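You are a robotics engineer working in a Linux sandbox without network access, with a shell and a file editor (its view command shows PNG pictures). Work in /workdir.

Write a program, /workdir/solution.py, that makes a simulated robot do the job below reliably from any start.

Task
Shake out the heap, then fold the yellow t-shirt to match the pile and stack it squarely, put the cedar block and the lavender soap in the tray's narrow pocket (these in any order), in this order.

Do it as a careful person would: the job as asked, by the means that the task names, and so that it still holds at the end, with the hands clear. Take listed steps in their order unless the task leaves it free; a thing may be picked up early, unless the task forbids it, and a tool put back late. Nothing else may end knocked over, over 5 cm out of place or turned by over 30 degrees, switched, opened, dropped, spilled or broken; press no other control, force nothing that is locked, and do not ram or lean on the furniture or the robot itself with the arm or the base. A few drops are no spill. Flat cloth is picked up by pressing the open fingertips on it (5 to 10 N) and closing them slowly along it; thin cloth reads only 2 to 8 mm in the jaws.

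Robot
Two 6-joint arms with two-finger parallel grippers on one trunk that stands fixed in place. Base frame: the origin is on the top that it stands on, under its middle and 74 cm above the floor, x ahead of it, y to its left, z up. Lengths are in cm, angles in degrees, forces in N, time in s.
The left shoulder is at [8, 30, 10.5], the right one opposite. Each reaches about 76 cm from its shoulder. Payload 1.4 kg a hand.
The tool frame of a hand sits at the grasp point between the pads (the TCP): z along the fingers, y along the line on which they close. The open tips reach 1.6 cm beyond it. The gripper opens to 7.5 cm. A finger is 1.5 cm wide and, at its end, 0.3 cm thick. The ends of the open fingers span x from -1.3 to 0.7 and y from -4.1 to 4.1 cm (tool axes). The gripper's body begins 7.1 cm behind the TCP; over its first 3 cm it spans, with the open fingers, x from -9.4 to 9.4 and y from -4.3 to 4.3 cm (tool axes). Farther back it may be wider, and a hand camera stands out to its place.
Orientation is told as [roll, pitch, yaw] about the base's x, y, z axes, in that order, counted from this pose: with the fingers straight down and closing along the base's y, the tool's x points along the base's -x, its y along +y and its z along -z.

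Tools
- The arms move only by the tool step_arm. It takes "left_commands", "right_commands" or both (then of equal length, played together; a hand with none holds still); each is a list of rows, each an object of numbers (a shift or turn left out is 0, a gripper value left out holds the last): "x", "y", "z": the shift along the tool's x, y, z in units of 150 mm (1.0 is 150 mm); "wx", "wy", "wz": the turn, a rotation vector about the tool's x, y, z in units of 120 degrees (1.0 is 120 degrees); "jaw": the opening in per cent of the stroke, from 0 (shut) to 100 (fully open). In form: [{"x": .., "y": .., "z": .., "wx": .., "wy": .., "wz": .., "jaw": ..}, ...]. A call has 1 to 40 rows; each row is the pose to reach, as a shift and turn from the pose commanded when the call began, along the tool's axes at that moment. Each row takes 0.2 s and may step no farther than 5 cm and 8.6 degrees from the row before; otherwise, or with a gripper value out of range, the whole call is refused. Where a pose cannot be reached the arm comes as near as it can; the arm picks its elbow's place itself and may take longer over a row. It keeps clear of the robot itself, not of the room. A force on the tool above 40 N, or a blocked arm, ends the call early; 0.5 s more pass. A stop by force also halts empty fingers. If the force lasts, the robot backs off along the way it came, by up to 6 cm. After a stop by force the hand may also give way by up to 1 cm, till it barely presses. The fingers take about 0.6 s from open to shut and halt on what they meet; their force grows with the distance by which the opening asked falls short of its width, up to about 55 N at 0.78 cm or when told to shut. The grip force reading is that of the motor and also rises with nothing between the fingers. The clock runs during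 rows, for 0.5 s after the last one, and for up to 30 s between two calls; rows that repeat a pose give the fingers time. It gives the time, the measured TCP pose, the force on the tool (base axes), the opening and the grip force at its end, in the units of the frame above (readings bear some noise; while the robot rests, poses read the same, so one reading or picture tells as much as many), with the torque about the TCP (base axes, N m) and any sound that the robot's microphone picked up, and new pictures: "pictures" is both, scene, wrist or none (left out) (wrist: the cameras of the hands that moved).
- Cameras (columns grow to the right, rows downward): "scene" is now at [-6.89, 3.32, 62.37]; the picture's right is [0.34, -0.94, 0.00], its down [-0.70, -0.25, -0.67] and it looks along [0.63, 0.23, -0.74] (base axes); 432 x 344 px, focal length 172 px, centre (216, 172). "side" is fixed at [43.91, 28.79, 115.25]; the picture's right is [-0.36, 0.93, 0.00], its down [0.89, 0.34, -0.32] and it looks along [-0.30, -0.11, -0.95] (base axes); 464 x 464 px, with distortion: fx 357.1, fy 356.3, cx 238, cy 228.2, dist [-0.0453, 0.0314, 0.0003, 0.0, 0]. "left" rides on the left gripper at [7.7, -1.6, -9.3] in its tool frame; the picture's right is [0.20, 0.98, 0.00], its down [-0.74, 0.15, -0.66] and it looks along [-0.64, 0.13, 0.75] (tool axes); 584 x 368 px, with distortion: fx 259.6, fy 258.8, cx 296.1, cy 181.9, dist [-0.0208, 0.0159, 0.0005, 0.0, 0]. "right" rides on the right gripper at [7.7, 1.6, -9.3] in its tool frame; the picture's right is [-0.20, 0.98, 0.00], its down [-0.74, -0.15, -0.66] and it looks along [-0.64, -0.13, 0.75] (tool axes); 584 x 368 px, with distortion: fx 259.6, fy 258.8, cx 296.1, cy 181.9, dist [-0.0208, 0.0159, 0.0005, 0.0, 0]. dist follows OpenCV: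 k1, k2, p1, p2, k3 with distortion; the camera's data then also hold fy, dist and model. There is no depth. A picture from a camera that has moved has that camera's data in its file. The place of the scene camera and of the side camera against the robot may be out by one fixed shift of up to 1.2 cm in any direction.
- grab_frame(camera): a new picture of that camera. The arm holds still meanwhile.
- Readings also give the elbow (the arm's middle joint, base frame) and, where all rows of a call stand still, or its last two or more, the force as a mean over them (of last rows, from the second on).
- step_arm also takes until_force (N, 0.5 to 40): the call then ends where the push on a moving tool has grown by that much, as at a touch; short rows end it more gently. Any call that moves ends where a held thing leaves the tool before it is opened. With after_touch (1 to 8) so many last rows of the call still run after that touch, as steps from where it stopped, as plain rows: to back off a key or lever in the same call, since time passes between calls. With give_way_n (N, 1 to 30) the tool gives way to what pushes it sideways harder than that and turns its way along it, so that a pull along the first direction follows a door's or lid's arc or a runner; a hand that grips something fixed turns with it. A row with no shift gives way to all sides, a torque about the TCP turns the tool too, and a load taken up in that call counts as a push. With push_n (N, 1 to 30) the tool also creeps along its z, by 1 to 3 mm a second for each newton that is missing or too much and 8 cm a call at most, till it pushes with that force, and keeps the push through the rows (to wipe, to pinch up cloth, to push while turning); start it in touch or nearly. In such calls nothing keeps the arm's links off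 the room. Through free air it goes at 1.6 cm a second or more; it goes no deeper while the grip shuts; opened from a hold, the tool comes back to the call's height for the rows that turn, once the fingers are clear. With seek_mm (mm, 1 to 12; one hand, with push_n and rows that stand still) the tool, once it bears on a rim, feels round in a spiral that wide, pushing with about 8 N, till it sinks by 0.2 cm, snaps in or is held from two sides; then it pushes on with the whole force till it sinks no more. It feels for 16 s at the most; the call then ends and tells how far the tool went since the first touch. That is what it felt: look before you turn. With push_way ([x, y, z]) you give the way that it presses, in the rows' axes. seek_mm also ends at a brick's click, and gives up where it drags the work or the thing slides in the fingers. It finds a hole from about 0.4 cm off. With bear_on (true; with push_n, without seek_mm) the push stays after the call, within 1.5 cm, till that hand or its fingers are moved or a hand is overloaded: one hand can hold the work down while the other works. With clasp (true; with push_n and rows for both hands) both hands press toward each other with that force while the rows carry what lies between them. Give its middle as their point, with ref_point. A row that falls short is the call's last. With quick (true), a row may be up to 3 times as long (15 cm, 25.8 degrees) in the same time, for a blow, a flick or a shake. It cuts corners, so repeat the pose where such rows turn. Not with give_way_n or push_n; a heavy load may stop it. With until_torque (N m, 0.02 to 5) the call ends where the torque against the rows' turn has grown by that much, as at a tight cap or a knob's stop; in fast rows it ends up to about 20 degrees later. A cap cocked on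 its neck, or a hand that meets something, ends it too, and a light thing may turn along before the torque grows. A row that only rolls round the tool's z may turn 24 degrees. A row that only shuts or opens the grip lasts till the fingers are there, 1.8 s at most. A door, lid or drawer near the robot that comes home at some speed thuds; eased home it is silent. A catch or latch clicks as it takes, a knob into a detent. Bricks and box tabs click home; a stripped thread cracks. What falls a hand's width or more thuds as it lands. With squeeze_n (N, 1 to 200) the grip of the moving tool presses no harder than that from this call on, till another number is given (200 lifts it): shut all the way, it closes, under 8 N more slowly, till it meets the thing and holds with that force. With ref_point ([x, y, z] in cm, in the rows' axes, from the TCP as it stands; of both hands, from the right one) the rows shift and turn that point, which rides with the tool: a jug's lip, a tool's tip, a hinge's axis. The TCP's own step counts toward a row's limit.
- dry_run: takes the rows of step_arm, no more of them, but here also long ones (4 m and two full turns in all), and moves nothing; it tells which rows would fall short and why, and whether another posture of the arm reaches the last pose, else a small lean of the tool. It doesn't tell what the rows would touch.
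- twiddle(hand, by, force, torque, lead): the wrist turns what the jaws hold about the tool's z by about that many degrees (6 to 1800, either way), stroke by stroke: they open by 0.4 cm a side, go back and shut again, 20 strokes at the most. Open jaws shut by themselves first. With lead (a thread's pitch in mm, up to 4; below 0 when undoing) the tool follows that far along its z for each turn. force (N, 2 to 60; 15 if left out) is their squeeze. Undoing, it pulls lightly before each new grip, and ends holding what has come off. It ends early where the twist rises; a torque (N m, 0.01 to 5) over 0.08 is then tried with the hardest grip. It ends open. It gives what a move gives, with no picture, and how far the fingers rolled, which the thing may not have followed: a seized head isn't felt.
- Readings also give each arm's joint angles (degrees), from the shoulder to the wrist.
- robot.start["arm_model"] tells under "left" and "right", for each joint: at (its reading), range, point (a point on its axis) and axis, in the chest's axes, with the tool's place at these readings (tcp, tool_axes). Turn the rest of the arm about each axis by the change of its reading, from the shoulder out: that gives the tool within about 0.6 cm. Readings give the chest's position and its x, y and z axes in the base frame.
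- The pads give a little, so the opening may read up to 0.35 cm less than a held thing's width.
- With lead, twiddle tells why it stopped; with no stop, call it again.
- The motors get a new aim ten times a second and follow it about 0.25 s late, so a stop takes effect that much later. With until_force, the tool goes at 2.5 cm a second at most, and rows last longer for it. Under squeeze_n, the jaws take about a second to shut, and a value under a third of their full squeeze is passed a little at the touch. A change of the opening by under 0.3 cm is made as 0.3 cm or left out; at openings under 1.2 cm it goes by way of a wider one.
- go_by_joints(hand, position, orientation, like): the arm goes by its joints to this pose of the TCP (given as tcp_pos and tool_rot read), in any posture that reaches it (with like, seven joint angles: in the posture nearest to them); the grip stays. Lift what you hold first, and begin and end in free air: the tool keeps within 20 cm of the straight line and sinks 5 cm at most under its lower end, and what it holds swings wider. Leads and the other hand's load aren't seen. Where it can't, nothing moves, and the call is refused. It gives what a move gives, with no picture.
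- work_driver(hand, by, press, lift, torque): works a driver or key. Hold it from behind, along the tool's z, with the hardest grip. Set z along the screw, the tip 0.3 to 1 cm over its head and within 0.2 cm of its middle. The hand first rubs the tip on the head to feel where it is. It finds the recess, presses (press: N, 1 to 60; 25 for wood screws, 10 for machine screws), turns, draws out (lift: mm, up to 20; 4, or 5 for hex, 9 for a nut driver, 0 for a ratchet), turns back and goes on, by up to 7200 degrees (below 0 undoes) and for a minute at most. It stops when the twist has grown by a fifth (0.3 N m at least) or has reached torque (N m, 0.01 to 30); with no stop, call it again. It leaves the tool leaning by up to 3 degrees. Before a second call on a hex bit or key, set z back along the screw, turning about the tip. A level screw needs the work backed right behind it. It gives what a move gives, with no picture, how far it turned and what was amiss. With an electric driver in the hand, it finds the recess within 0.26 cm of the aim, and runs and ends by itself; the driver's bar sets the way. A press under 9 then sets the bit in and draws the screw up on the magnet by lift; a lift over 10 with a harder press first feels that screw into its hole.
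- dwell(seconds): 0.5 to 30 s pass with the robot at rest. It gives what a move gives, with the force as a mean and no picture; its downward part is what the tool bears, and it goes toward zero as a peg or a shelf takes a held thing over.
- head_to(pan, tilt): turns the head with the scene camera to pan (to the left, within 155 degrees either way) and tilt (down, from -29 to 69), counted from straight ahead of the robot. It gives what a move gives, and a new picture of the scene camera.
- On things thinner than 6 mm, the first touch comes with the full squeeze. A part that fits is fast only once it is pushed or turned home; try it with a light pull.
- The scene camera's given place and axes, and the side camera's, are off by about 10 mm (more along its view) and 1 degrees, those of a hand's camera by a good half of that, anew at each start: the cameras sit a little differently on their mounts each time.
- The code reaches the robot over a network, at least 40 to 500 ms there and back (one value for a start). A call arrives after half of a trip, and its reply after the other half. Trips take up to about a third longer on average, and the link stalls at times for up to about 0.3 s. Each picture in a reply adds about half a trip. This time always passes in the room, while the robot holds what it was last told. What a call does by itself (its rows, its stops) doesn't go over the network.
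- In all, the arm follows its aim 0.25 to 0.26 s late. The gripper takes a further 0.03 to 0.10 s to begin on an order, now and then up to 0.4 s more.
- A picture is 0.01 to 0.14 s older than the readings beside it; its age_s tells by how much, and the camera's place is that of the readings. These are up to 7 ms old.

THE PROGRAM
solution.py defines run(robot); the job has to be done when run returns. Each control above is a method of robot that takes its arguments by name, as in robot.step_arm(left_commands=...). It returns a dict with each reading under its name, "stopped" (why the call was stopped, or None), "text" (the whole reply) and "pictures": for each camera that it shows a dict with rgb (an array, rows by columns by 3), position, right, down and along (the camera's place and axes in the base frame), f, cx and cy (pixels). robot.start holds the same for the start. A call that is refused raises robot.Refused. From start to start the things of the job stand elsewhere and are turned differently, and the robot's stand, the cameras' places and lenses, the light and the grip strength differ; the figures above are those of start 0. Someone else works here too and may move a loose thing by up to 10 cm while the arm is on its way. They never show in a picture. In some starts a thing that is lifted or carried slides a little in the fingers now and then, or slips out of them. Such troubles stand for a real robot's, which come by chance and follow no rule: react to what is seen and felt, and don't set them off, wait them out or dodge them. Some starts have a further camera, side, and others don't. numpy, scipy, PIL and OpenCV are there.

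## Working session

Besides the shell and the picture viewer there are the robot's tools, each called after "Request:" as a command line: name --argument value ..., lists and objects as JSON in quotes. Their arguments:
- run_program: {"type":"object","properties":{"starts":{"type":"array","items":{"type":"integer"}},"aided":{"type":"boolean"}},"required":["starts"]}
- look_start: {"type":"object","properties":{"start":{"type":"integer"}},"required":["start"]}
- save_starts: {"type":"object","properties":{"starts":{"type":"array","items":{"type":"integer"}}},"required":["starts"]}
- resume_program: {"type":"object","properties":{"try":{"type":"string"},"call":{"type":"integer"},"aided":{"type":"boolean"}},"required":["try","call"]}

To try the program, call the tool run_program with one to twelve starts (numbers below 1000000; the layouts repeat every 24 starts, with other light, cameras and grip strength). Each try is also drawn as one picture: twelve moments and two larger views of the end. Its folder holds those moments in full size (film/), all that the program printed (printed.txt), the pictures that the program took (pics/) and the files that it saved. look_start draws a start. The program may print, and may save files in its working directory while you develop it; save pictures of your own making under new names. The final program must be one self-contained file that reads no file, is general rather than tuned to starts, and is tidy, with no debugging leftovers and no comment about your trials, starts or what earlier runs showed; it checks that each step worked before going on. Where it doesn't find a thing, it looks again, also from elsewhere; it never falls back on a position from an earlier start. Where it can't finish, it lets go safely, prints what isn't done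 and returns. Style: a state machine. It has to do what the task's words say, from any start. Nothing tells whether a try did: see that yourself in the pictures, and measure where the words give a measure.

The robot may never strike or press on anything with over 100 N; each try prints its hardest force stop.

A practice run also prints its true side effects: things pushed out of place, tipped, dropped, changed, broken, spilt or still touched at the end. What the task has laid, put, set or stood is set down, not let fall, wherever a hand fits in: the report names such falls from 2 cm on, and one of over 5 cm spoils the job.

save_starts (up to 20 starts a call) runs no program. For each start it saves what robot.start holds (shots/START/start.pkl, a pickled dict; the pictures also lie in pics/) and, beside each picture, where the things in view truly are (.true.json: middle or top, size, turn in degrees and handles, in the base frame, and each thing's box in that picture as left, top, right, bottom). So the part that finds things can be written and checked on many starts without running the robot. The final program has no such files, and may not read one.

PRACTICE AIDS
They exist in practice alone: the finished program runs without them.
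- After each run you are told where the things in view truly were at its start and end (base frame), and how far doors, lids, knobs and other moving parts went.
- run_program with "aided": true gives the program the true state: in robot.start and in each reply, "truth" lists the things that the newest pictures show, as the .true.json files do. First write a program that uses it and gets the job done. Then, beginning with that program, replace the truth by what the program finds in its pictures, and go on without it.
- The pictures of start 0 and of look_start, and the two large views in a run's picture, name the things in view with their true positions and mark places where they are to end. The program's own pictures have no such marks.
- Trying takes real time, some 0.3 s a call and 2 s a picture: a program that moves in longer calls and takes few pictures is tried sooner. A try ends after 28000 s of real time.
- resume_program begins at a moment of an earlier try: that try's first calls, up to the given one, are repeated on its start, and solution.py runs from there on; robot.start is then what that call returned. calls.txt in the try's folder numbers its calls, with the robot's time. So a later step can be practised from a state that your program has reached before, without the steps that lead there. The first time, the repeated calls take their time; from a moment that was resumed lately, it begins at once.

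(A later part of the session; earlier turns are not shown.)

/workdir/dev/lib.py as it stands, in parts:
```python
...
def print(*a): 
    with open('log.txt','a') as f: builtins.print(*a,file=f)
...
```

```bash
cd /workdir; cat src/b_see.py src/c_shape.py src/a_head.py; sed -n 1,40p runs/053_start2018/calls.txt | cut -c1-200; ls runs/053_start2018/pics | head -80
```

```text
# ---------------------------------------------------------------- pictures

# Colours as (log red/green, log blue/green), counted from the table's own colour.
TINTS = {"shirt": (0.29, -0.57), "block": (0.58, -0.15), "soap": (0.19, 0.33), "pile": (0.23, 0.38),
         "tray": (0.2, 0.08)}
PLATE_X, PLATE_Y, PLATE_Z = (2.6, 9.3), 20.0, 0.2     # inner ends of the arms' mounting plates
PLATE_HOLES = np.array([(x, y, 0.1) for y in (21, 25) for x in (4, 8)])
Box = namedtuple("Box", "middle yaw size contrast")    # size: along the yaw's heading and across it


class Picture:
    """A camera picture with its pose; `mount` is a correction (shift, turn) in the camera's axes."""

    def __init__(self, data, mount=np.zeros(6)):
        self.data = data
        axes = np.array([data["right"], data["down"], data["along"]], float).T
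        self.position = np.array(data["position"], float) + axes @ mount[:3]
        self.axes = axes @ Rotation.from_rotvec(np.radians(mount[3:])).as_matrix()
        self.matrix = np.array([[data["f"], 0, data["cx"]], [0, data.get("fy", data["f"]), data["cy"]], [0, 0, 1]])
        self.distortion = np.array(data.get("dist", np.zeros(5)), float)

    def pixels(self, points):
        x, y, z = np.moveaxis((np.asarray(points, float) - self.position) @ self.axes, -1, 0)
        z = np.maximum(z, 1e-3)
        x, y = np.clip(x / z, -3, 3), np.clip(y / z, -3, 3)
        k1, k2, p1, p2, k3 = self.distortion
        r = x * x + y * y
        gain = 1 + r * (k1 + r * (k2 + r * k3))
        x, y = x * gain + 2 * p1 * x * y + p2 * (r + 2 * x * x), y * gain + p1 * (r + 2 * y * y) + 2 * p2 * x * y
        return np.stack([x, y], -1) * self.matrix.diagonal()[:2] + self.matrix[:2, 2]

    def rays(self, pixels):
        flat = cv2.undistortPoints(np.array(pixels, float).reshape(-1, 1, 2), self.matrix, self.distortion)[:, 0]
        return np.c_[flat, np.ones(len(flat))] @ self.axes.T

    def places(self, pixels, z):
        rays = self.rays(pixels)
        return self.position[:2] + rays[:, :2] * ((z - self.position[2]) / rays[:, 2])[:, None]


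class Plan:
    """A picture redrawn from above on the level z: rows run along x, columns along y."""

    def __init__(self, picture, xs, ys, z, table_tint=(0, 0), cell=0.25):
        self.origin, self.cell, self.z, self.eye = vec(xs[0], ys[0]), cell, z, picture.position
        self.x, self.y = np.meshgrid(np.arange(*xs, cell), np.arange(*ys, cell), indexing="ij")
        u, v = np.moveaxis(picture.pixels(np.dstack([self.x, self.y, 0 * self.x + z])).astype(np.float32), -1, 0)
        rgb = np.asarray(picture.data["rgb"], np.float32)
        self.seen = (u > 1) & (v > 1) & (u < rgb.shape[1] - 2) & (v < rgb.shape[0] - 2)
        self.rgb = cv2.remap(cv2.GaussianBlur(rgb, (0, 0), 0.5), u, v, cv2.INTER_LINEAR, None, cv2.BORDER_REPLICATE)
        red, self.light, blue = np.moveaxis(np.log(self.rgb + 6), -1, 0)
        self.red, self.blue = red - self.light - table_tint[0], blue - self.light - table_tint[1]

    def points(self, mask):
        return np.c_[self.x[mask], self.y[mask]]

    def sample(self, field, points):
        cells = np.moveaxis((np.asarray(points, float) - self.origin) / self.cell, -1, 0)
        return ndimage.map_coordinates(np.asarray(field, np.float32), cells, order=1, mode="nearest")

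    def smooth(self, field, cm):
        return cv2.GaussianBlur(np.asarray(field, np.float32), (0, 0), cm / self.cell)

    def disc(self, radius):
        return cv2.getStructuringElement(cv2.MORPH_ELLIPSE, (2 * round(radius / self.cell) + 1,) * 2)

    def opened(self, mask, radius):
        return cv2.morphologyEx(mask.astype(np.uint8), cv2.MORPH_OPEN, self.disc(radius)) > 0

    def closed(self, mask, radius):
        return cv2.morphologyEx(mask.astype(np.uint8), cv2.MORPH_CLOSE, self.disc(radius)) > 0

    def area(self, mask):
        return mask.sum() * self.cell ** 2

    def blobs(self, mask, least):
        """The connected parts of a mask that are at least so large, largest first."""
        count, labels, stats, _ = cv2.connectedComponentsWithStats(mask.astype(np.uint8))
        order = sorted(range(1, count), key=lambda i: -stats[i, cv2.CC_STAT_AREA])
        return [labels == i for i in order if stats[i, cv2.CC_STAT_AREA] * self.cell ** 2 >= least]

    def outline(self, mask):
        contours, _ = cv2.findContours(mask.astype(np.uint8), cv2.RETR_EXTERNAL, cv2.CHAIN_APPROX_NONE)
        return max(contours, key=len)[:, 0, ::-1] * self.cell + self.origin

    def likeness(self, name, spread=22):
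        """What share of the way from the table's colour to the named one each place shows."""
        tint = vec(*TINTS[name])
        along = (self.red * tint[0] + self.blue * tint[1]) / (tint @ tint)
        off = wrapped(np.degrees(np.arctan2(self.blue, self.red)) - bearing(tint))
        return np.clip(along, 0, 1) * (self.seen & (np.abs(off) < spread))

    def box(self, field, middle, yaw, size, heights, reach, swing, give=0.0):
        """Fits an upright box to where `field` is high, within a reach and a swing of the guess.

        Its sides may give by so much from the size. Gives middle, yaw, size and the contrast at the sides.
        """
        steps = np.arange(-round(reach * 10), round(reach * 10) + 1) / 10
        allowed = np.abs(steps[:, None] + steps) <= give + 0.01
        fits = []
        for turn in yaw + np.linspace(-swing, swing, 25):
            drops = []
            for side in range(4):
                normal, half, breadth = heading(turn + 90 * side), size[side % 2] / 2, size[1 - side % 2] / 2
                z = heights[int((self.eye[:2] - middle) @ normal < half)]
                run = np.linspace(-0.75, 0.75, 14)[:, None] * breadth * left_of(normal)
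                rim = middle + (half + steps)[:, None, None] * normal + run
                rim = self.eye[:2] + (rim - self.eye[:2]) * (self.eye[2] - self.z) / (self.eye[2] - z)
                falls = [self.sample(field, rim - d * normal) - self.sample(field, rim + d * normal) for d in (0.2, 0.5)]
                drops.append(np.mean(falls, (0, 2)))
            pairs = [np.where(allowed, drops[axis][:, None] + drops[axis + 2], -9) for axis in (0, 1)]
            moved = np.array([steps[list(np.unravel_index(pair.argmax(), pair.shape))] for pair in pairs])
            shift = (moved[:, 0] - moved[:, 1]) / 2
            fits.append(Box(middle + shift[0] * heading(turn) + shift[1] * heading(turn + 90), turn,
                            size + moved.sum(1), sum(pair.max() for pair in pairs) / 4))
        return max(fits, key=lambda fit: fit.contrast)

    def frame(self, lines, middle, yaw, reach, swing):
        """Fits a frame of thin bright lines, within a reach and a swing of the guess: (middle, yaw, contrast).

        `lines` gives the offsets of those that cross the yaw's heading, and of those that run along it.
        """
        steps, fits = np.arange(-reach, reach, 0.1), []
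        for turn in yaw + np.arange(-swing, swing + 0.1, 0.5):
            place, contrast = middle, 0
            for axis, offsets in enumerate(lines):
                normal = heading(turn + 90 * axis)
                run = np.linspace(-0.8, 0.8, 30)[:, None] * max(lines[1 - axis]) * left_of(normal)
                at = place + np.add.outer(steps, offsets)[..., None, None] * normal + run
                sides = [self.sample(self.light, at) - self.sample(self.light, at + d * normal) for d in (-0.7, 0.7)]
                ridges = np.clip(np.minimum(*sides) + sum(sides) / 4, -0.05, 0.3).mean((1, 2))
                place, contrast = place + steps[ridges.argmax()] * normal, contrast + ridges.max() / 2
            fits.append(Box(place, turn, None, contrast))
        return max(fits, key=lambda fit: fit.contrast)

    def greenest(self):
        """The table's colour, where it fills a good part of the plan."""
        red, blue = self.smooth(self.red, 0.5)[self.seen], self.smooth(self.blue, 0.5)[self.seen]
        bare = red < np.percentile(red, 20) + 0.05
        return vec(np.median(red[bare]), np.median(blue[bare]))


def fit_line(u, v, keep=0.7):
    """v = a + b u through the points that agree best; gives (a, b) and those points."""
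    chosen = np.abs(v - np.median(v)) <= np.quantile(np.abs(v - np.median(v)), keep)
    for _ in range(5):
        b, a = np.polyfit(u[chosen], v[chosen], 1)
        miss = np.abs(v - a - b * u)
        chosen = miss <= max(np.quantile(miss, keep), 0.15)
    return (a, b), chosen


def plate_end(picture, tint, side):
    """The pixel of the middle of a mounting plate's inner end."""
    plan = Plan(picture, (-5, 17), sorted((side * 12, side * 32)), PLATE_Z, tint, cell=0.1)
    bare = plan.light - 1.5 * np.clip(plan.red + plan.blue, -0.1, 0.35)
    middle, half = vec(np.mean(PLATE_X), side * PLATE_Y), np.ptp(PLATE_X) / 2
    shifts = np.stack(np.meshgrid(*[np.arange(-4.5, 4.5, 0.1)] * 2), -1).reshape(-1, 1, 2)
    end = [(x, 0) for x in np.linspace(0.6 - half, half - 0.6, 12)]
    edges = [(end, (0, -side))] + [([(s * half, side * y) for y in np.linspace(0.6, 4, 8)], (s, 0)) for s in (1, -1)]
    score = 0
    for points, normal in edges:
        at, step = middle + shifts + points, 0.25 * vec(*normal)
        score = score + np.sqrt(np.maximum((plan.sample(bare, at + step) - plan.sample(bare, at - step)).mean(1), 0))
    return picture.pixels(np.r_[middle + shifts[score.argmax(), 0], PLATE_Z])


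def plate_holes(picture, side):
    """The places and the pixels of those screw holes in a mounting plate that a hand's camera shows."""
    plan, holes = Plan(picture, (-4, 16), sorted((side * 14, side * 32)), 0.1, cell=0.1), PLATE_HOLES * (1, side, 1)
    light = plan.smooth(plan.light, 0.12)
    spots = np.clip(light - cv2.morphologyEx(light, cv2.MORPH_OPEN, plan.disc(0.6)), 0, 0.35) * plan.seen
    middle, shifts = holes[:, :2].mean(0), np.stack(np.meshgrid(*[np.arange(-6, 6, 0.15)] * 2), -1).reshape(-1, 1, 2)
    trials = np.vstack([middle + shifts + scale * (holes[:, :2] - middle) @ np.array([heading(turn), heading(turn + 90)])
                        for turn in range(-9, 10, 3) for scale in (0.93, 1, 1.07)])
    found = []
    for hole, place in zip(holes, trials[np.sqrt(plan.sample(plan.smooth(spots, 0.2), trials)).sum(1).argmax()]):
        weights = np.maximum(spots - 0.08, 0) * (np.hypot(plan.x - place[0], plan.y - place[1]) < 0.65)
        if plan.area(weights) > 0.015:
            found.append((hole, picture.pixels([np.average(field, weights=weights) for field in (plan.x, plan.y)] + [hole[2]])))
    return [np.array(column) for column in zip(*found)] if len(found) > 2 else None


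def table_edge(picture, tint, axis, sign, span):
    """Pixels on a straight edge of the table: the front one (axis 0, sign 1) or the right one (1, -1)."""
    plan = Plan(picture, (-16, 76), (-76, 34), 0, tint)
    table = np.hypot(plan.smooth(plan.red, 0.4), plan.smooth(plan.blue, 0.4)) < 0.13
    normal, along = sign * np.eye(2)[axis], np.arange(*span, 0.5)
    lines = np.stack(np.meshgrid(np.arange(28, 70, 0.25), np.arange(-0.07, 0.071, 0.01)), -1).reshape(-1, 2)
    rims = (lines[:, :1] + lines[:, 1:] * along)[..., None] * normal + along[:, None] * np.eye(2)[1 - axis]
    drops = plan.sample(plan.light, rims - 0.7 * normal) - plan.sample(plan.light, rims + 0.7 * normal)
    drops = np.clip(drops, 0, 0.8) * plan.sample(table & plan.seen, rims - 1.5 * normal)
    best = drops.sum(1).argmax()
    rim, steps = rims[best][drops[best] > 0.5 * drops[best].max()], np.arange(-1.2, 1.21, 0.1)
    falls = np.maximum(-np.diff(plan.sample(np.exp(plan.light), rim[:, None] + steps[:, None] * normal)), 0) ** 2
    rim = rim + (falls @ (steps[1:] - 0.05) / (falls.sum(1) + 1e-6))[:, None] * normal
    rim = rim[fit_line(rim[:, 1 - axis], rim[:, axis])[1]]
    return picture.pixels(np.c_[rim, np.zeros(len(rim))])


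def calibrate(data):
    """From a view of the table: the head camera's mounting error, the table's colour, front x and right y."""
    picture = Picture(data)
    tint = Plan(picture, (-6, 32), (-19, 19), 0).greenest()
    ends = [plate_end(picture, tint, side) for side in (1, -1)]
    front, right = table_edge(picture, tint, 0, 1, (-34, 30)), table_edge(picture, tint, 1, -1, (-12, 48))

    def misses(mount):
        trial = Picture(data, mount)
        plates = trial.places(ends, PLATE_Z) - [(np.mean(PLATE_X), side * PLATE_Y) for side in (1, -1)]
        xs, ys = trial.places(front, 0)[:, 0], trial.places(right, 0)[:, 1]
        return np.r_[plates.ravel() / 0.12, (xs - xs.mean()) / (0.04 * len(xs) ** 0.5),
                     (ys - ys.mean()) / (0.06 * len(ys) ** 0.5), mount / [0.7, 0.7, 1.1, 0.7, 0.7, 0.7]]

    mount = least_squares(misses, np.zeros(6)).x
    picture = Picture(data, mount)
    return mount, tint, picture.places(front, 0)[:, 0].mean(), picture.places(right, 0)[:, 1].mean()


# ---------------------------------------------------------------- outlines

def resampled(outline, step=0.25):
    """A closed outline as evenly spaced, lightly smoothed points that run anticlockwise."""
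    if cv2.contourArea(outline.astype(np.float32), oriented=True) < 0:
        outline = outline[::-1]
    ring = ndimage.gaussian_filter1d(outline, 1.2, axis=0, mode="wrap")
    ring = np.vstack([ring, ring[:1]])
    run = np.r_[0, np.cumsum(np.linalg.norm(np.diff(ring, axis=0), axis=1))]
    return np.stack([np.interp(np.arange(0, run[-1], step), run, ring[:, i]) for i in (0, 1)], -1)


def corners(ring, arm=2.5, least=35):
    """The outward corners of a resampled outline: (point, outward direction, bend)."""
    n = int(arm / 0.25)
    before, after = ring - np.roll(ring, n, 0), np.roll(ring, -n, 0) - ring
    bend = wrapped(np.degrees(np.arctan2(after[:, 1], after[:, 0]) - np.arctan2(before[:, 1], before[:, 0])))
    peaks = np.flatnonzero((bend == ndimage.maximum_filter1d(bend, n, mode="wrap")) & (bend > least))
    return [(ring[i], unit(unit(before[i]) - unit(after[i])), bend[i]) for i in peaks]


def opposite_tips(ring, eye):
    """Two sharp corners far apart, left one first. What lies behind a heap counts less: it may be the heap's top."""
    found, middle = corners(ring), ring.mean(0)
    away = unit(middle - eye[:2])

    def merit(a, b):
        behind = sum(max(0, (p - middle) @ away) for p in (a[0], b[0]))
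        return np.linalg.norm(a[0] - b[0]) + 0.06 * (min(a[2], 90) + min(b[2], 90)) - 0.35 * behind

    pairs = [(a, b) for a in found for b in found if a[0][1] > b[0][1] + 6]
    if not pairs:
        raise Trouble("the shirt shows no corners to take")
    return max(pairs, key=lambda pair: merit(*pair))


def side_line(points, normal, span):
    """The straight edge that bounds these points towards `normal`, within a span to the left of it: (normal, offset)."""
    along, out = points @ left_of(normal), points @ normal
    stations = [s for s in np.arange(*span, 0.5) if (np.abs(along - s) < 0.25).any()]
    if len(stations) < 6:
        raise Trouble("an edge of the shirt is not in view")
    (a, b), _ = fit_line(np.array(stations), np.array([out[np.abs(along - s) < 0.25].max() for s in stations]))
    return unit(normal - b * left_of(normal)), a / np.hypot(1, b)


def hull_moments(points):
    """The middle, the stretch (two numbers for its amount and direction) and the area of the points' hull."""
    m = cv2.moments(cv2.convexHull(np.float32(points)))
    area = m["m00"] + 1e-9
    return vec(m["m10"], m["m01"]) / area, vec(m["mu20"] - m["mu02"], 2 * m["mu11"]) / area, area


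def small_things(plan, name, where, least=0.5):
    """What looks like the named thing, on any of its faces: (misfit, middle, yaw of its length), the best first."""
    burnt = (plan.rgb.min(-1) > 228) & (plan.red > 0.1) & (name == "soap")     # glare turns its pale top white
    like = np.maximum(plan.likeness(name, 20), 0.45 * burnt) * (plan.light > np.median(plan.light[plan.seen]) - 0.8) * where
    tinted, found = (plan.likeness(name, 90) > least) & where, []
    signs = np.array([(a, b, c) for a in (-0.5, 0.5) for b in (-0.5, 0.5) for c in (-0.5, 0.5)])
    for part in plan.blobs(plan.closed(like > least, 1.2), 5):
        part = ndimage.binary_fill_holes(part | tinted & (cv2.dilate(part.astype(np.uint8), plan.disc(0.75)) > 0))
        middle, stretch, area = hull_moments(plan.points(part))
        pale = 1 - np.minimum(like[part] / (2 * least), 1).mean()
        slant, fits = (middle - plan.eye[:2]) / (plan.eye[2] - plan.z), []
        for odds, order in ((0, [0, 1, 2]), (0.7, [0, 2, 1]), (0.9, [1, 2, 0])):
            length, width, height = vec(*THINGS[name])[order]
            scale = (plan.eye[2] - plan.z) / (plan.eye[2] - height / 2)
            for yaw in range(0, 180, 2):
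                model = hull_moments(scale * signs @ [length * heading(yaw), width * heading(yaw + 90), height * slant])
                misfit = np.linalg.norm(model[1] - stretch) + 2 * abs(np.log(area / model[2])) + 2 * pale
                fits.append((odds + misfit, middle - (height / 2 - plan.z) * slant, yaw))
        found.append(min(fits, key=lambda fit: fit[0]))
    return sorted(found, key=lambda thing: thing[0])
"""Shake out and fold the yellow t-shirt, stack it on the pile, then stow the block and the soap.

Lengths are in cm and angles in degrees, in the robot's base frame.
"""
import re
from collections import Counter, namedtuple
from itertools import product

import cv2
import numpy as np
from scipy import ndimage
from scipy.optimize import least_squares
from scipy.spatial.transform import Rotation, Slerp

HANDS = ("left", "right")
SIDE = {"left": 1, "right": -1}
THINGS = {"block": (5.0, 3.2, 2.0), "soap": (5.6, 3.4, 2.0)}    # length, width and height


class Trouble(Exception):
    """A step did not give the result that the next one needs."""


def vec(*values):
    return np.array(values, float)


def unit(v):
    return np.asarray(v, float) / (np.linalg.norm(v) + 1e-9)


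def bearing(v):
    return float(np.degrees(np.arctan2(v[1], v[0])))


def heading(angle):
    return vec(np.cos(np.radians(angle)), np.sin(np.radians(angle)))


def left_of(v):
    return vec(-v[1], v[0])


def wrapped(angle, period=360):
    return (angle + period / 2) % period - period / 2
1 1.6 s step_arm
2 2.6 s go_by_joints
3 3.6 s go_by_joints
4 5.2 s head_to
5 7.9 s step_arm
6 10.6 s step_arm
7 12.9 s step_arm
8 15.7 s step_arm
9 19.4 s step_arm
10 21.7 s step_arm
11 24.4 s step_arm
12 26.8 s step_arm
13 29.4 s step_arm
14 33.0 s step_arm
15 35.3 s step_arm
16 35.6 s grab_frame
17 36.0 s dry_run
18 43.0 s step_arm
19 44.4 s step_arm
20 46.8 s step_arm
21 47.9 s step_arm
22 48.9 s step_arm
23 49.9 s go_by_joints
24 50.8 s step_arm
25 52.8 s step_arm
26 53.8 s go_by_joints
27 54.0 s grab_frame
28 56.2 s step_arm
29 56.4 s grab_frame
30 56.9 s dry_run
31 63.2 s step_arm
32 63.7 s dry_run
33 68.1 s step_arm
34 71.3 s step_arm
35 73.3 s step_arm
36 73.5 s grab_frame
37 74.0 s dry_run
38 74.2 s dry_run
39 74.5 s dry_run
40 74.7 s dry_run
000_left.json
000_left.png
000_right.json
000_right.png
000_scene.json
000_scene.png
000_side.json
000_side.png
004_scene.json
004_scene.png
005_left.json
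005_left.png
006_left.json
006_left.png
008_left.json
008_left.png
009_left.json
009_left.png
011_scene.json
011_scene.png
012_right.json
012_right.png
013_right.json
013_right.png
015_right.json
015_right.png
016_right.json
016_right.png
017_scene.json
017_scene.png
019_scene.json
019_scene.png
032_scene.json
032_scene.png
034_scene.json
034_scene.png
040_scene.json
040_scene.png
042_scene.json
042_scene.png
053_scene.json
053_scene.png
054_scene.json
054_scene.png
059_scene.json
059_scene.png
082_scene.json
082_scene.png
088_scene.json
088_scene.png
090_scene.json
090_scene.png
095_scene.json
095_scene.png
100_scene.json
100_scene.png
103_scene.json
103_scene.png
106_scene.json
106_scene.png
114_scene.json
114_scene.png
116_scene.json
116_scene.png
123_scene.json
123_scene.png
124_scene.json
124_scene.png
128_scene.json
128_scene.png
134_scene.json
134_scene.png
139_scene.json
139_scene.png
142_scene.json
142_scene.png
151_scene.json
151_scene.png
152_scene.json
152_scene.png
```

```bash
cd /workdir; rm -f out/a.png; python3 - <<'E'
import cv2,numpy as np
L=[]
for s in (2018,2038):
    row=[]
    for n in ('019','032','034','040','042'):
        import glob
        F=sorted(glob.glob(f'runs/053_start{s}/pics/*_scene.png'))
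    F=[f for f in F][3:8]
    print(F)
    for f in F:
        im=cv2.imread(f)[70:290,200:432]
        row.append(cv2.resize(im,None,fx=1.5,fy=1.5,interpolation=cv2.INTER_CUBIC))
    L.append(np.hstack(row))
cv2.imwrite('out/a.png',np.vstack(L))
E
sed -n 15,34p runs/053_start2018/calls.txt
```

```text
['runs/053_start2018/pics/017_scene.png', 'runs/053_start2018/pics/019_scene.png', 'runs/053_start2018/pics/032_scene.png', 'runs/053_start2018/pics/034_scene.png', 'runs/053_start2018/pics/040_scene.png']
['runs/053_start2038/pics/016_scene.png', 'runs/053_start2038/pics/018_scene.png', 'runs/053_start2038/pics/031_scene.png', 'runs/053_start2038/pics/033_scene.png', 'runs/053_start2038/pics/039_scene.png']
15 35.3 s step_arm
16 35.6 s grab_frame
17 36.0 s dry_run
18 43.0 s step_arm
19 44.4 s step_arm
20 46.8 s step_arm
21 47.9 s step_arm
22 48.9 s step_arm
23 49.9 s go_by_joints
24 50.8 s step_arm
25 52.8 s step_arm
26 53.8 s go_by_joints
27 54.0 s grab_frame
28 56.2 s step_arm
29 56.4 s grab_frame
30 56.9 s dry_run
31 63.2 s step_arm
32 63.7 s dry_run
33 68.1 s step_arm
34 71.3 s step_arm
```

View /workdir/out/a.png

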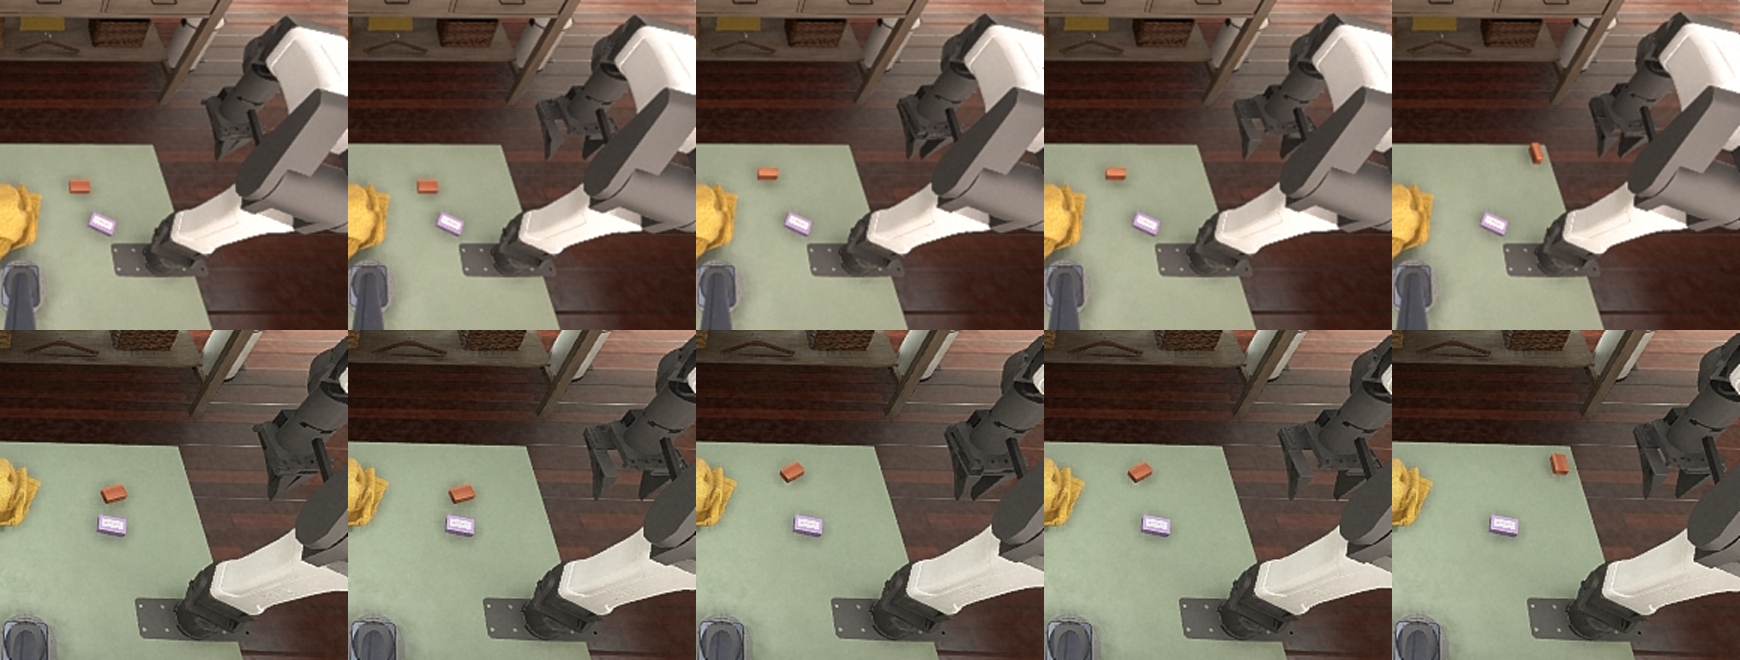

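```bash
cd /workdir/dev; rm -f ../out/a.png; python3 final2.py 053 2018 2020 2021 2022 2024 2027 2028 2034 2036 2037 2038 2039; head -3 final.py t_st.py t_pk.py t_reg.py; cat errs.sh; ls ../runs/053_start2036/film; python3 -c "
import cv2;print(cv2.imread('../runs/053_start2036/film.png').shape)"
```

```text
2018 c-0.2 f-0.4 R+1.0 L+1.8 22.2x21.8 f0.91
2020 c-0.7 f+0.0 R+1.1 L+0.6 22.2x20.6 f0.96
2021 c-0.6 f+0.5 R+0.0 L+0.6 22.8x19.6 f0.93
2022 c-0.7 f+0.4 R+0.5 L+1.4 22.6x20.8 f0.89
2024 c-0.4 f-0.2 R+0.5 L+1.7 22.3x21.0 f0.91
2027 c+0.1 f-1.0 R+1.1 L-0.1 22.0x19.8 f0.96
2028 c-1.5 f+0.7 R+0.9 L-0.1 22.1x19.7 f0.95
2034 c-0.2 f+0.6 R+1.2 L+1.2 23.3x21.3 f0.91
2036 c-0.7 f+0.2 R+1.2 L+0.9 22.4x21.1 f0.93
2037 c+0.2 f+1.0 R+0.3 L+1.2 24.1x20.3 f0.94
2038 c-0.6 f+0.0 R+1.2 L+0.1 22.3x20.2 f0.88
2039 c-0.5 f-0.2 R+1.4 L-0.1 22.2x20.2 f0.90
==> final.py <==
"""final.py RUN starts.. -> out/a.png : last side picture in the tray's frame, pile outline (from the first picture) in red"""
import sys,glob,os,json
from cam import *

==> t_st.py <==
"""t_st.py states RUN_START.. : side pictures after these states, contrast raised"""
import sys,glob,re,os,ast
from cam import *

==> t_pk.py <==
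"""t_pk.py RUN starts : packet after fold_half, on the pile, and after the roll (side camera, contrast raised)"""
import sys,glob,re
from cam import *

==> t_reg.py <==
"""t_reg.py RUN.. : shift of the hem corners against the neck (+ = far) after each step, counted from a perfect fold"""
from plans import *
import ast
#!/bin/bash
# errs.sh RUN : troubles per start
for d in /workdir/runs/$1_start*; do echo "== ${d##*start}: $(grep -h '^[a-z_]*: \|STOP\|leant\|Trace\|Not done\|thud' $d/log.txt | sed 's/.*step \([a-z_\/]*\) .*STOP:stopped in row [0-9]* /\1 STOP/; s/(the readings.*//; s/; the commanded.*//' | cut -c1-110 | uniq -c | sed 's/^ *1 //; s/^ *//' | tr '\n' '|')"; done
00_0s.png
01_32s.png
02_59s.png
03_93s.png
04_139s.png
05_191s.png
06_256s.png
07_298s.png
08_326s.png
09_352s.png
10_362s.png
11_381s.png
(1000, 1280, 3)
```

View /workdir/out/a.png

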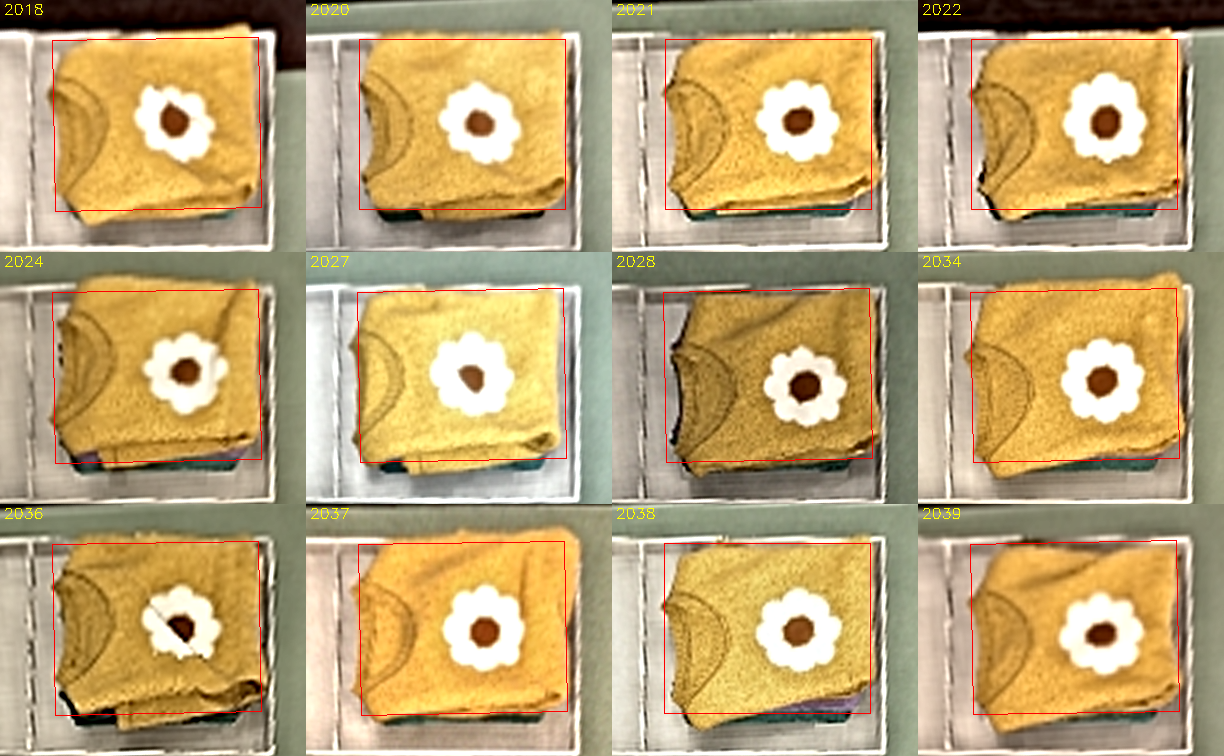

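View /workdir/runs/053_start2036/film.png

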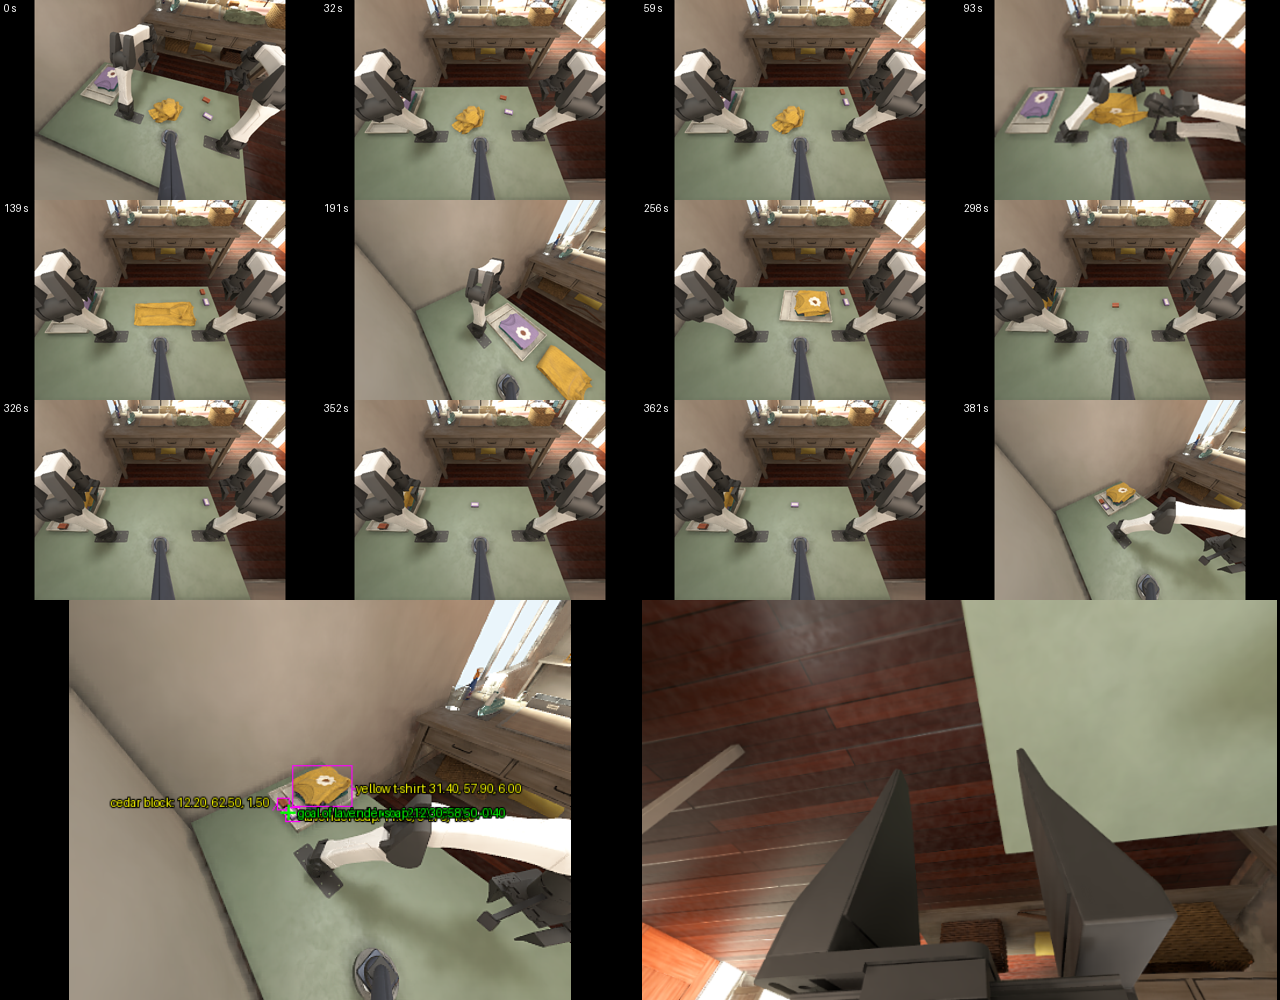

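```bash
cd /workdir/dev; cat build.py; cat final.py; cat t_pk.py; cat t_reg.py; cat plans.py; ls; cat variants.py
```

```text
"""build.py dev|final -> /workdir/solution.py"""
import sys,glob,re
src=''.join(open(f).read() for f in sorted(glob.glob('/workdir/src/[a-z]_*.py')))
if sys.argv[1]=='final':
    src=re.sub(r'(?m)^.*#dbg\n','',src); assert not re.search(r'\bV\b',src)
else:
    w=open('/workdir/dev/wrap.py').read(); w=w[:w.index('def load')]+w[w.index('def safe'):]
    src+='\n'+w+open('/workdir/dev/bulk.py').read()+open('/workdir/dev/gapcheck.py').read().split('\n',1)[1]+open('/workdir/dev/variants.py').read()+'''
_run=run; print=log
@safe
def run(robot):
    globals().setdefault('V',{}).update(VAR[number()//24%len(VAR)]); log(V)
    if type(robot).__name__=='M2': robot.patch(globals())
    R=Logged(robot); R.Job=Job
    if V.get('stop'): setattr(Job,V['stop'],lambda job:None)
    _run(R)
'''
open(sys.argv[2] if len(sys.argv)>2 else '/workdir/solution.py','w').write(src)
"""final.py RUN starts.. -> out/a.png : last side picture in the tray's frame, pile outline (from the first picture) in red"""
import sys,glob,os,json
from cam import *
G={}
for f in sorted(glob.glob('/workdir/src/[a-d]_*.py')): exec(compile(open(f).read(),f,'exec'),G)
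globals().update({k:v for k,v in G.items() if k not in('load','grid')})
LINES=(-17.2,-11.2,17.2),(-12.45,12.45)
def tray(c,guess,yaw,reach=7):
    p=Plan(Picture(c),(-15,60),(-35,95),2.6); return p.frame(LINES,np.array(guess),yaw,reach,14)
def local(c,t,z,S=10):
    a=np.arange(-20,20,1/S); b=np.arange(15,-15,-1/S); A,B=np.meshgrid(a,b)
    P=t.middle+A[...,None]*heading(t.yaw)+B[...,None]*heading(t.yaw+90)
    uv=project(c,np.dstack([P,0*A+z])).astype(np.float32)
    return cv2.remap(np.ascontiguousarray(c['rgb'][:,:,::-1]),uv[...,0],uv[...,1],cv2.INTER_CUBIC),A,B
L=[]
for s in sys.argv[2:]:
    d=f'/workdir/runs/{sys.argv[1]}_start{s}'; F=sorted(glob.glob(d+'/pics/*_side.png'))
    T=json.load(open(f'/workdir/shots/{int(s)%24}/pics/000_side.true.json'))['things']
    tr=[t for t in T if t['name']=='drawer tray'][0]; pl=max([t for t in T if t['name']=='folded t-shirt'],key=lambda t:t['centre'][2])
    yaw=wrapped(tr['yaw']-90,180); off=np.array(pl['centre'][:2])-tr['centre'][:2]; off=np.array([off@heading(yaw),off@heading(yaw+90)]); py=wrapped(pl['yaw']-tr['yaw'],180)
    best=None
    for f in F[::-1][:int(os.environ.get('BACK',1))]:
        c=load(f)
        t=max([tray(c,tr['centre'][:2],yaw),tray(c,(28,-4),-88)],key=lambda t:t.contrast)
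        if best is None or t.contrast>best[0].contrast: best=t,c
    t,c=best
    im,A,B=local(c,t,5.6); l=np.log(im.astype(float)+6); m=((l[...,1]-l[...,0]>0.45)&(l[...,2]-l[...,1]>0.03)&(l[...,2]-l[...,1]<0.5)).astype(np.uint8)
    m=cv2.morphologyEx(m,cv2.MORPH_OPEN,np.ones((5,5))); n,lab,st,_=cv2.connectedComponentsWithStats(m)
    txt=''
    if n>1:
        m=ndimage.binary_fill_holes(lab==1+st[1:,4].argmax()); P=np.c_[A[m],B[m]]-off; u=P@heading(py); v=P@heading(py+90)
        q=lambda x:np.quantile(x,(.003,.997))
        e=np.r_[q(u)-(-11.45,11.45),q(v)-(-9.45,9.45)]*(-1,1,-1,1)
        txt='collar%+.1f fold%+.1f R%+.1f L%+.1f %.1fx%.1f f%.2f'%(*e,np.ptp(q(u)),np.ptp(q(v)),m.sum()/100/np.ptp(q(u))/np.ptp(q(v)))
    box=np.array([off+a*11.45*heading(py)+b*9.45*heading(py+90) for a,b in((1,1),(1,-1),(-1,-1),(-1,1))])
    cv2.polylines(im,[np.int32(np.c_[(box[:,0]+20)*10,(15-box[:,1])*10])],True,(0,0,255),1)
    cv2.putText(im,s,(3,14),0,.5,(0,255,255),1); cv2.putText(im,txt,(3,294),0,.42,(0,0,0),3); cv2.putText(im,txt,(3,294),0,.42,(255,255,255),1); print(s,txt,'tray',t.middle.round(1),t.yaw,'was',tr['centre'][:2],yaw); L.append(im)
cv2.imwrite('/workdir/out/a.png',grid(L,3))
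"""t_pk.py RUN starts : packet after fold_half, on the pile, and after the roll (side camera, contrast raised)"""
import sys,glob,re
from cam import *
run=sys.argv[1]
def pics(s):
    d=f'/workdir/runs/{run}_start{s}'; F=sorted(glob.glob(d+'/pics/*_side.png'))[1:]; out=[]; last=None
    for l in open(d+'/log.txt'):
        m=re.match(r'\[\d+\] \w+ (\S+)',l)
        if m: last=m[1]
        if l.startswith('   shirt') and len(out)<len(F): out.append((last,F[len(out)]))
    return out
L=[]
for s in sys.argv[2:]:
    P=pics(s)
    for n,z,Y in (('fold_half',1.2,(-30,-2)),('shift_tray',5.6,(-26,2)),('stack',5.6,(-24,4))):
        c=[f for st,f in P if st.split('/')[0]==n and 'far_view' not in st and not st.endswith('/look')]
        if not c: L.append(np.zeros((9,9,3),np.uint8)); continue
        a=ortho(load(c[-1]),xr=(13,42),yr=Y,s=9,gridl=False,z=z).astype(np.float32)
        g=cv2.GaussianBlur(a,(0,0),14); a=np.uint8(np.clip(a+1.6*(a-g).mean(2,keepdims=True),0,255))
        cv2.putText(a,f'{s} {n}',(3,14),0,.45,(0,255,255),1); L.append(a)
cv2.imwrite('/workdir/out/a.png',grid(L,6))
"""t_reg.py RUN.. : shift of the hem corners against the neck (+ = far) after each step, counted from a perfect fold"""
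from plans import *
import ast
def tr(l):
    t=ast.literal_eval(l.strip()); return np.array(t[0]),np.array(t[2])
T=[]
for d in sorted(sum([glob.glob('/workdir/runs/%s_start*'%r) for r in sys.argv[1:]],[])):
    rs=d.split('/')[-1].replace('_start','_')
    try:
        j=Fake(rs); j.pick('draw_out'); C,N=tr(j.truth); plan,mask=j.shirt(1.0)
        P=plan.points(mask)
        near, far = side_line(P, vec(-1, 0), (-14, 16))[0], side_line(P, vec(1, 0), (-16, 14))[0]
        out=unit(far-near); al=left_of(out); a=P@al; c=P@out; lo,hi=np.quantile(a,(.002,.998))
        sd=lambda l,h: np.quantile(c[(a>l)&(a<h)],(.005,.995))
        s1,s3=sd(lo+5,lo+12),sd(hi-5,hi); n0=N[:2]@out-s1.mean(); h0=C[:2,:2]@out-s3.mean()
        log=open(d+'/log.txt').read(); row=[]
        m=re.findall(r'(?m)^near \[([^\]]*)\] \[([^\]]*)\]',log)[-1]; tray,mid=[np.array(x.split(),float) for x in m]; ax=heading(tray[2]+90)
        for st,o in (('fold_half',out),('shift_tray',ax),('stack',ax)):
            j.pick(st); C,N=tr(j.truth); row+=list((C[:2,:2]@o-h0)-(N[:2]@o-n0))
            if st!='fold_half': row+=[(N[:2]-mid)@o-n0]
        sq=re.findall(r'(?m)^square (.*)',log)[-1]; v=[float(x) for x in re.findall(r'-?\d+\.\d*',sq)]
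        op=re.findall(r'stack/take_fold/pinch .*?o(0\.\d+).*?o(0\.\d+)',log)[-1]
    except Exception as e: print(rs,'x',repr(e)[:50]); continue
    row+=[np.ptp(s1),np.ptp(s3),n0]+v[4:10]; T.append(row)
    F='half %4.1f %4.1f | up %4.1f %4.1f top %4.1f | roll %4.1f %4.1f top %4.1f | w %4.1f %4.1f neck %4.1f | sides %5.1f %4.1f, %5.1f %4.1f, %5.1f %4.1f'
    print(rs,F%tuple(row),*op)
T=np.array(T); print('median ',F%tuple(np.median(T,0))); print('sd     ',F%tuple(T.std(0)))
"""plans.py state[:k] RUN_START... -> out/a.png : the program's own plan view with the shirt mask. env S,N,X,Y,Z"""
import sys,glob,re,os
from cam import load,grid
G={}
for f in sorted(glob.glob('/workdir/src/[a-e]_*.py')): exec(compile(open(f).read(),f,'exec'),G)
globals().update({k:v for k,v in G.items() if k not in('load','grid')})
E=os.environ.get
def scenes(rs):
    d='/workdir/runs/'+rs.replace('_','_start'); F=sorted(glob.glob(d+'/pics/*_side.png'))[1:]; out=[]; last=None
    S=sorted(glob.glob(d+'/pics/*_scene.png'))
    for l in open(d+'/log.txt'):
        m=re.match(r'\[\d+\] \w+ (\S+)',l)
        if m: last=m[1]
        if l.startswith('   shirt') and len(out)<len(F):
            n=int(F[len(out)].split('/')[-1][:3]); out.append((last,[s for s in S if int(s.split('/')[-1][:3])<=n][-1],l[9:]))
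    return S,out
class Fake(Job):
    def __init__(s,rs):
        S,s.P=scenes(rs); s.mount,s.tint,s.front,s.right=calibrate(load(S[1])); s.tray=None; s.tries=0; s.pile=vec(3.2,0)
    def pick(s,n):
        n,_,k=n.partition(':'); c=[(f,l) for st,f,l in s.P if st.split('/')[0]==n and 'far_view' not in st and not st.endswith('/look')]
        f,l=c[int(k or -1)]; s.pic=load(f); s.truth=l; return f
    def look(s,head=None): return s.pic
def draw(plan,mask=None,txt='',S=5,X=(0,58),Y=(-30,32),pts=()):
    im=np.uint8(np.clip(plan.rgb[:,:,::-1],0,255)).copy()
    if mask is not None: im[mask&~ndimage.binary_erosion(mask)]=(255,0,0)
    xs=np.arange(X[1],X[0],-1/S); ys=np.arange(Y[1],Y[0],-1/S); A,B=np.meshgrid(xs,ys,indexing='ij')
    im=cv2.remap(im,np.float32((B-plan.origin[1])/plan.cell),np.float32((A-plan.origin[0])/plan.cell),cv2.INTER_LINEAR)
    for p in pts: cv2.circle(im,(int((Y[1]-p[1])*S),int((X[1]-p[0])*S)),3,(0,0,255),-1)
    for i,t in enumerate(txt.split('\n')): cv2.putText(im,t,(3,14+14*i),0,.45,(0,255,255),1)
    return im
if __name__=='__main__':
    L=[]
    for rs in sys.argv[2:]:
        j=Fake(rs)
        for n in sys.argv[1].split(','):
            try: j.pick(n); plan,mask=j.shirt(float(E('Z',.5)))
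            except (IndexError,Trouble): continue
            L.append(draw(plan,mask,rs+' '+n,float(E('S',4.2)),eval(E('X','0,58')),eval(E('Y','-30,32'))))
    cv2.imwrite('/workdir/out/a.png',grid(L,int(E('N',6))))
G.py
__pycache__
body.py
build.py
bulk.py
cam.py
d_move_051.py
e_job_015.py
e_job_019.py
e_job_024.py
e_job_028.py
e_job_031.py
e_job_032.py
e_job_035.py
e_job_038.py
e_job_040.py
e_job_044.py
e_job_048.py
e_job_051.py
e_job_052.py
ed.py
errs.sh
exp009.py
exp017.py
exp019.py
exp_hand.py
exp_views.py
final.py
final2.py
gapcheck.py
holes.pkl
kin.py
lg.sh
lib.py
limit.py
lint.py
mock.py
mock2.py
mot.py
orth.py
ov.py
pics.py
plans.py
probe_base.py
probe_near.py
probe_sol.py
rec.pkl
sheet.py
shut.sh
sights.pkl
sol_048.py
sol_050.py
sol_051.py
sol_052.py
sol_053.py
states.py
strip.py
stub_main.py
t_cal.py
t_cal2.py
t_cal3.py
t_cal4.py
t_cal5.py
t_cal6.py
t_cal7.py
t_cal8.py
t_cal9.py
t_chk.py
t_chk2.py
t_corner.py
t_fit.py
t_fold.py
t_fold2.py
t_gap.py
t_geo.py
t_grip.py
t_grip2.py
t_grip3.py
t_hand.py
t_heap.py
t_hold.py
t_lax.py
t_lax2.py
t_map.py
t_map2.py
t_map3.py
t_opt.py
t_opt2.py
t_opt3.py
t_opt4.py
t_opt5.py
t_pinch.py
t_pinch2.py
t_pk.py
t_probe.py
t_probe2.py
t_pull.py
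t_reg.py
t_reg2.py
t_s1.py
t_small.py
t_st.py
t_tip.py
t_tips.py
t_tray.py
t_two.py
t_views.py
t_wrist.py
timeline.py
variants.py
wrap.py
zoom.py
VAR=[{}]
```

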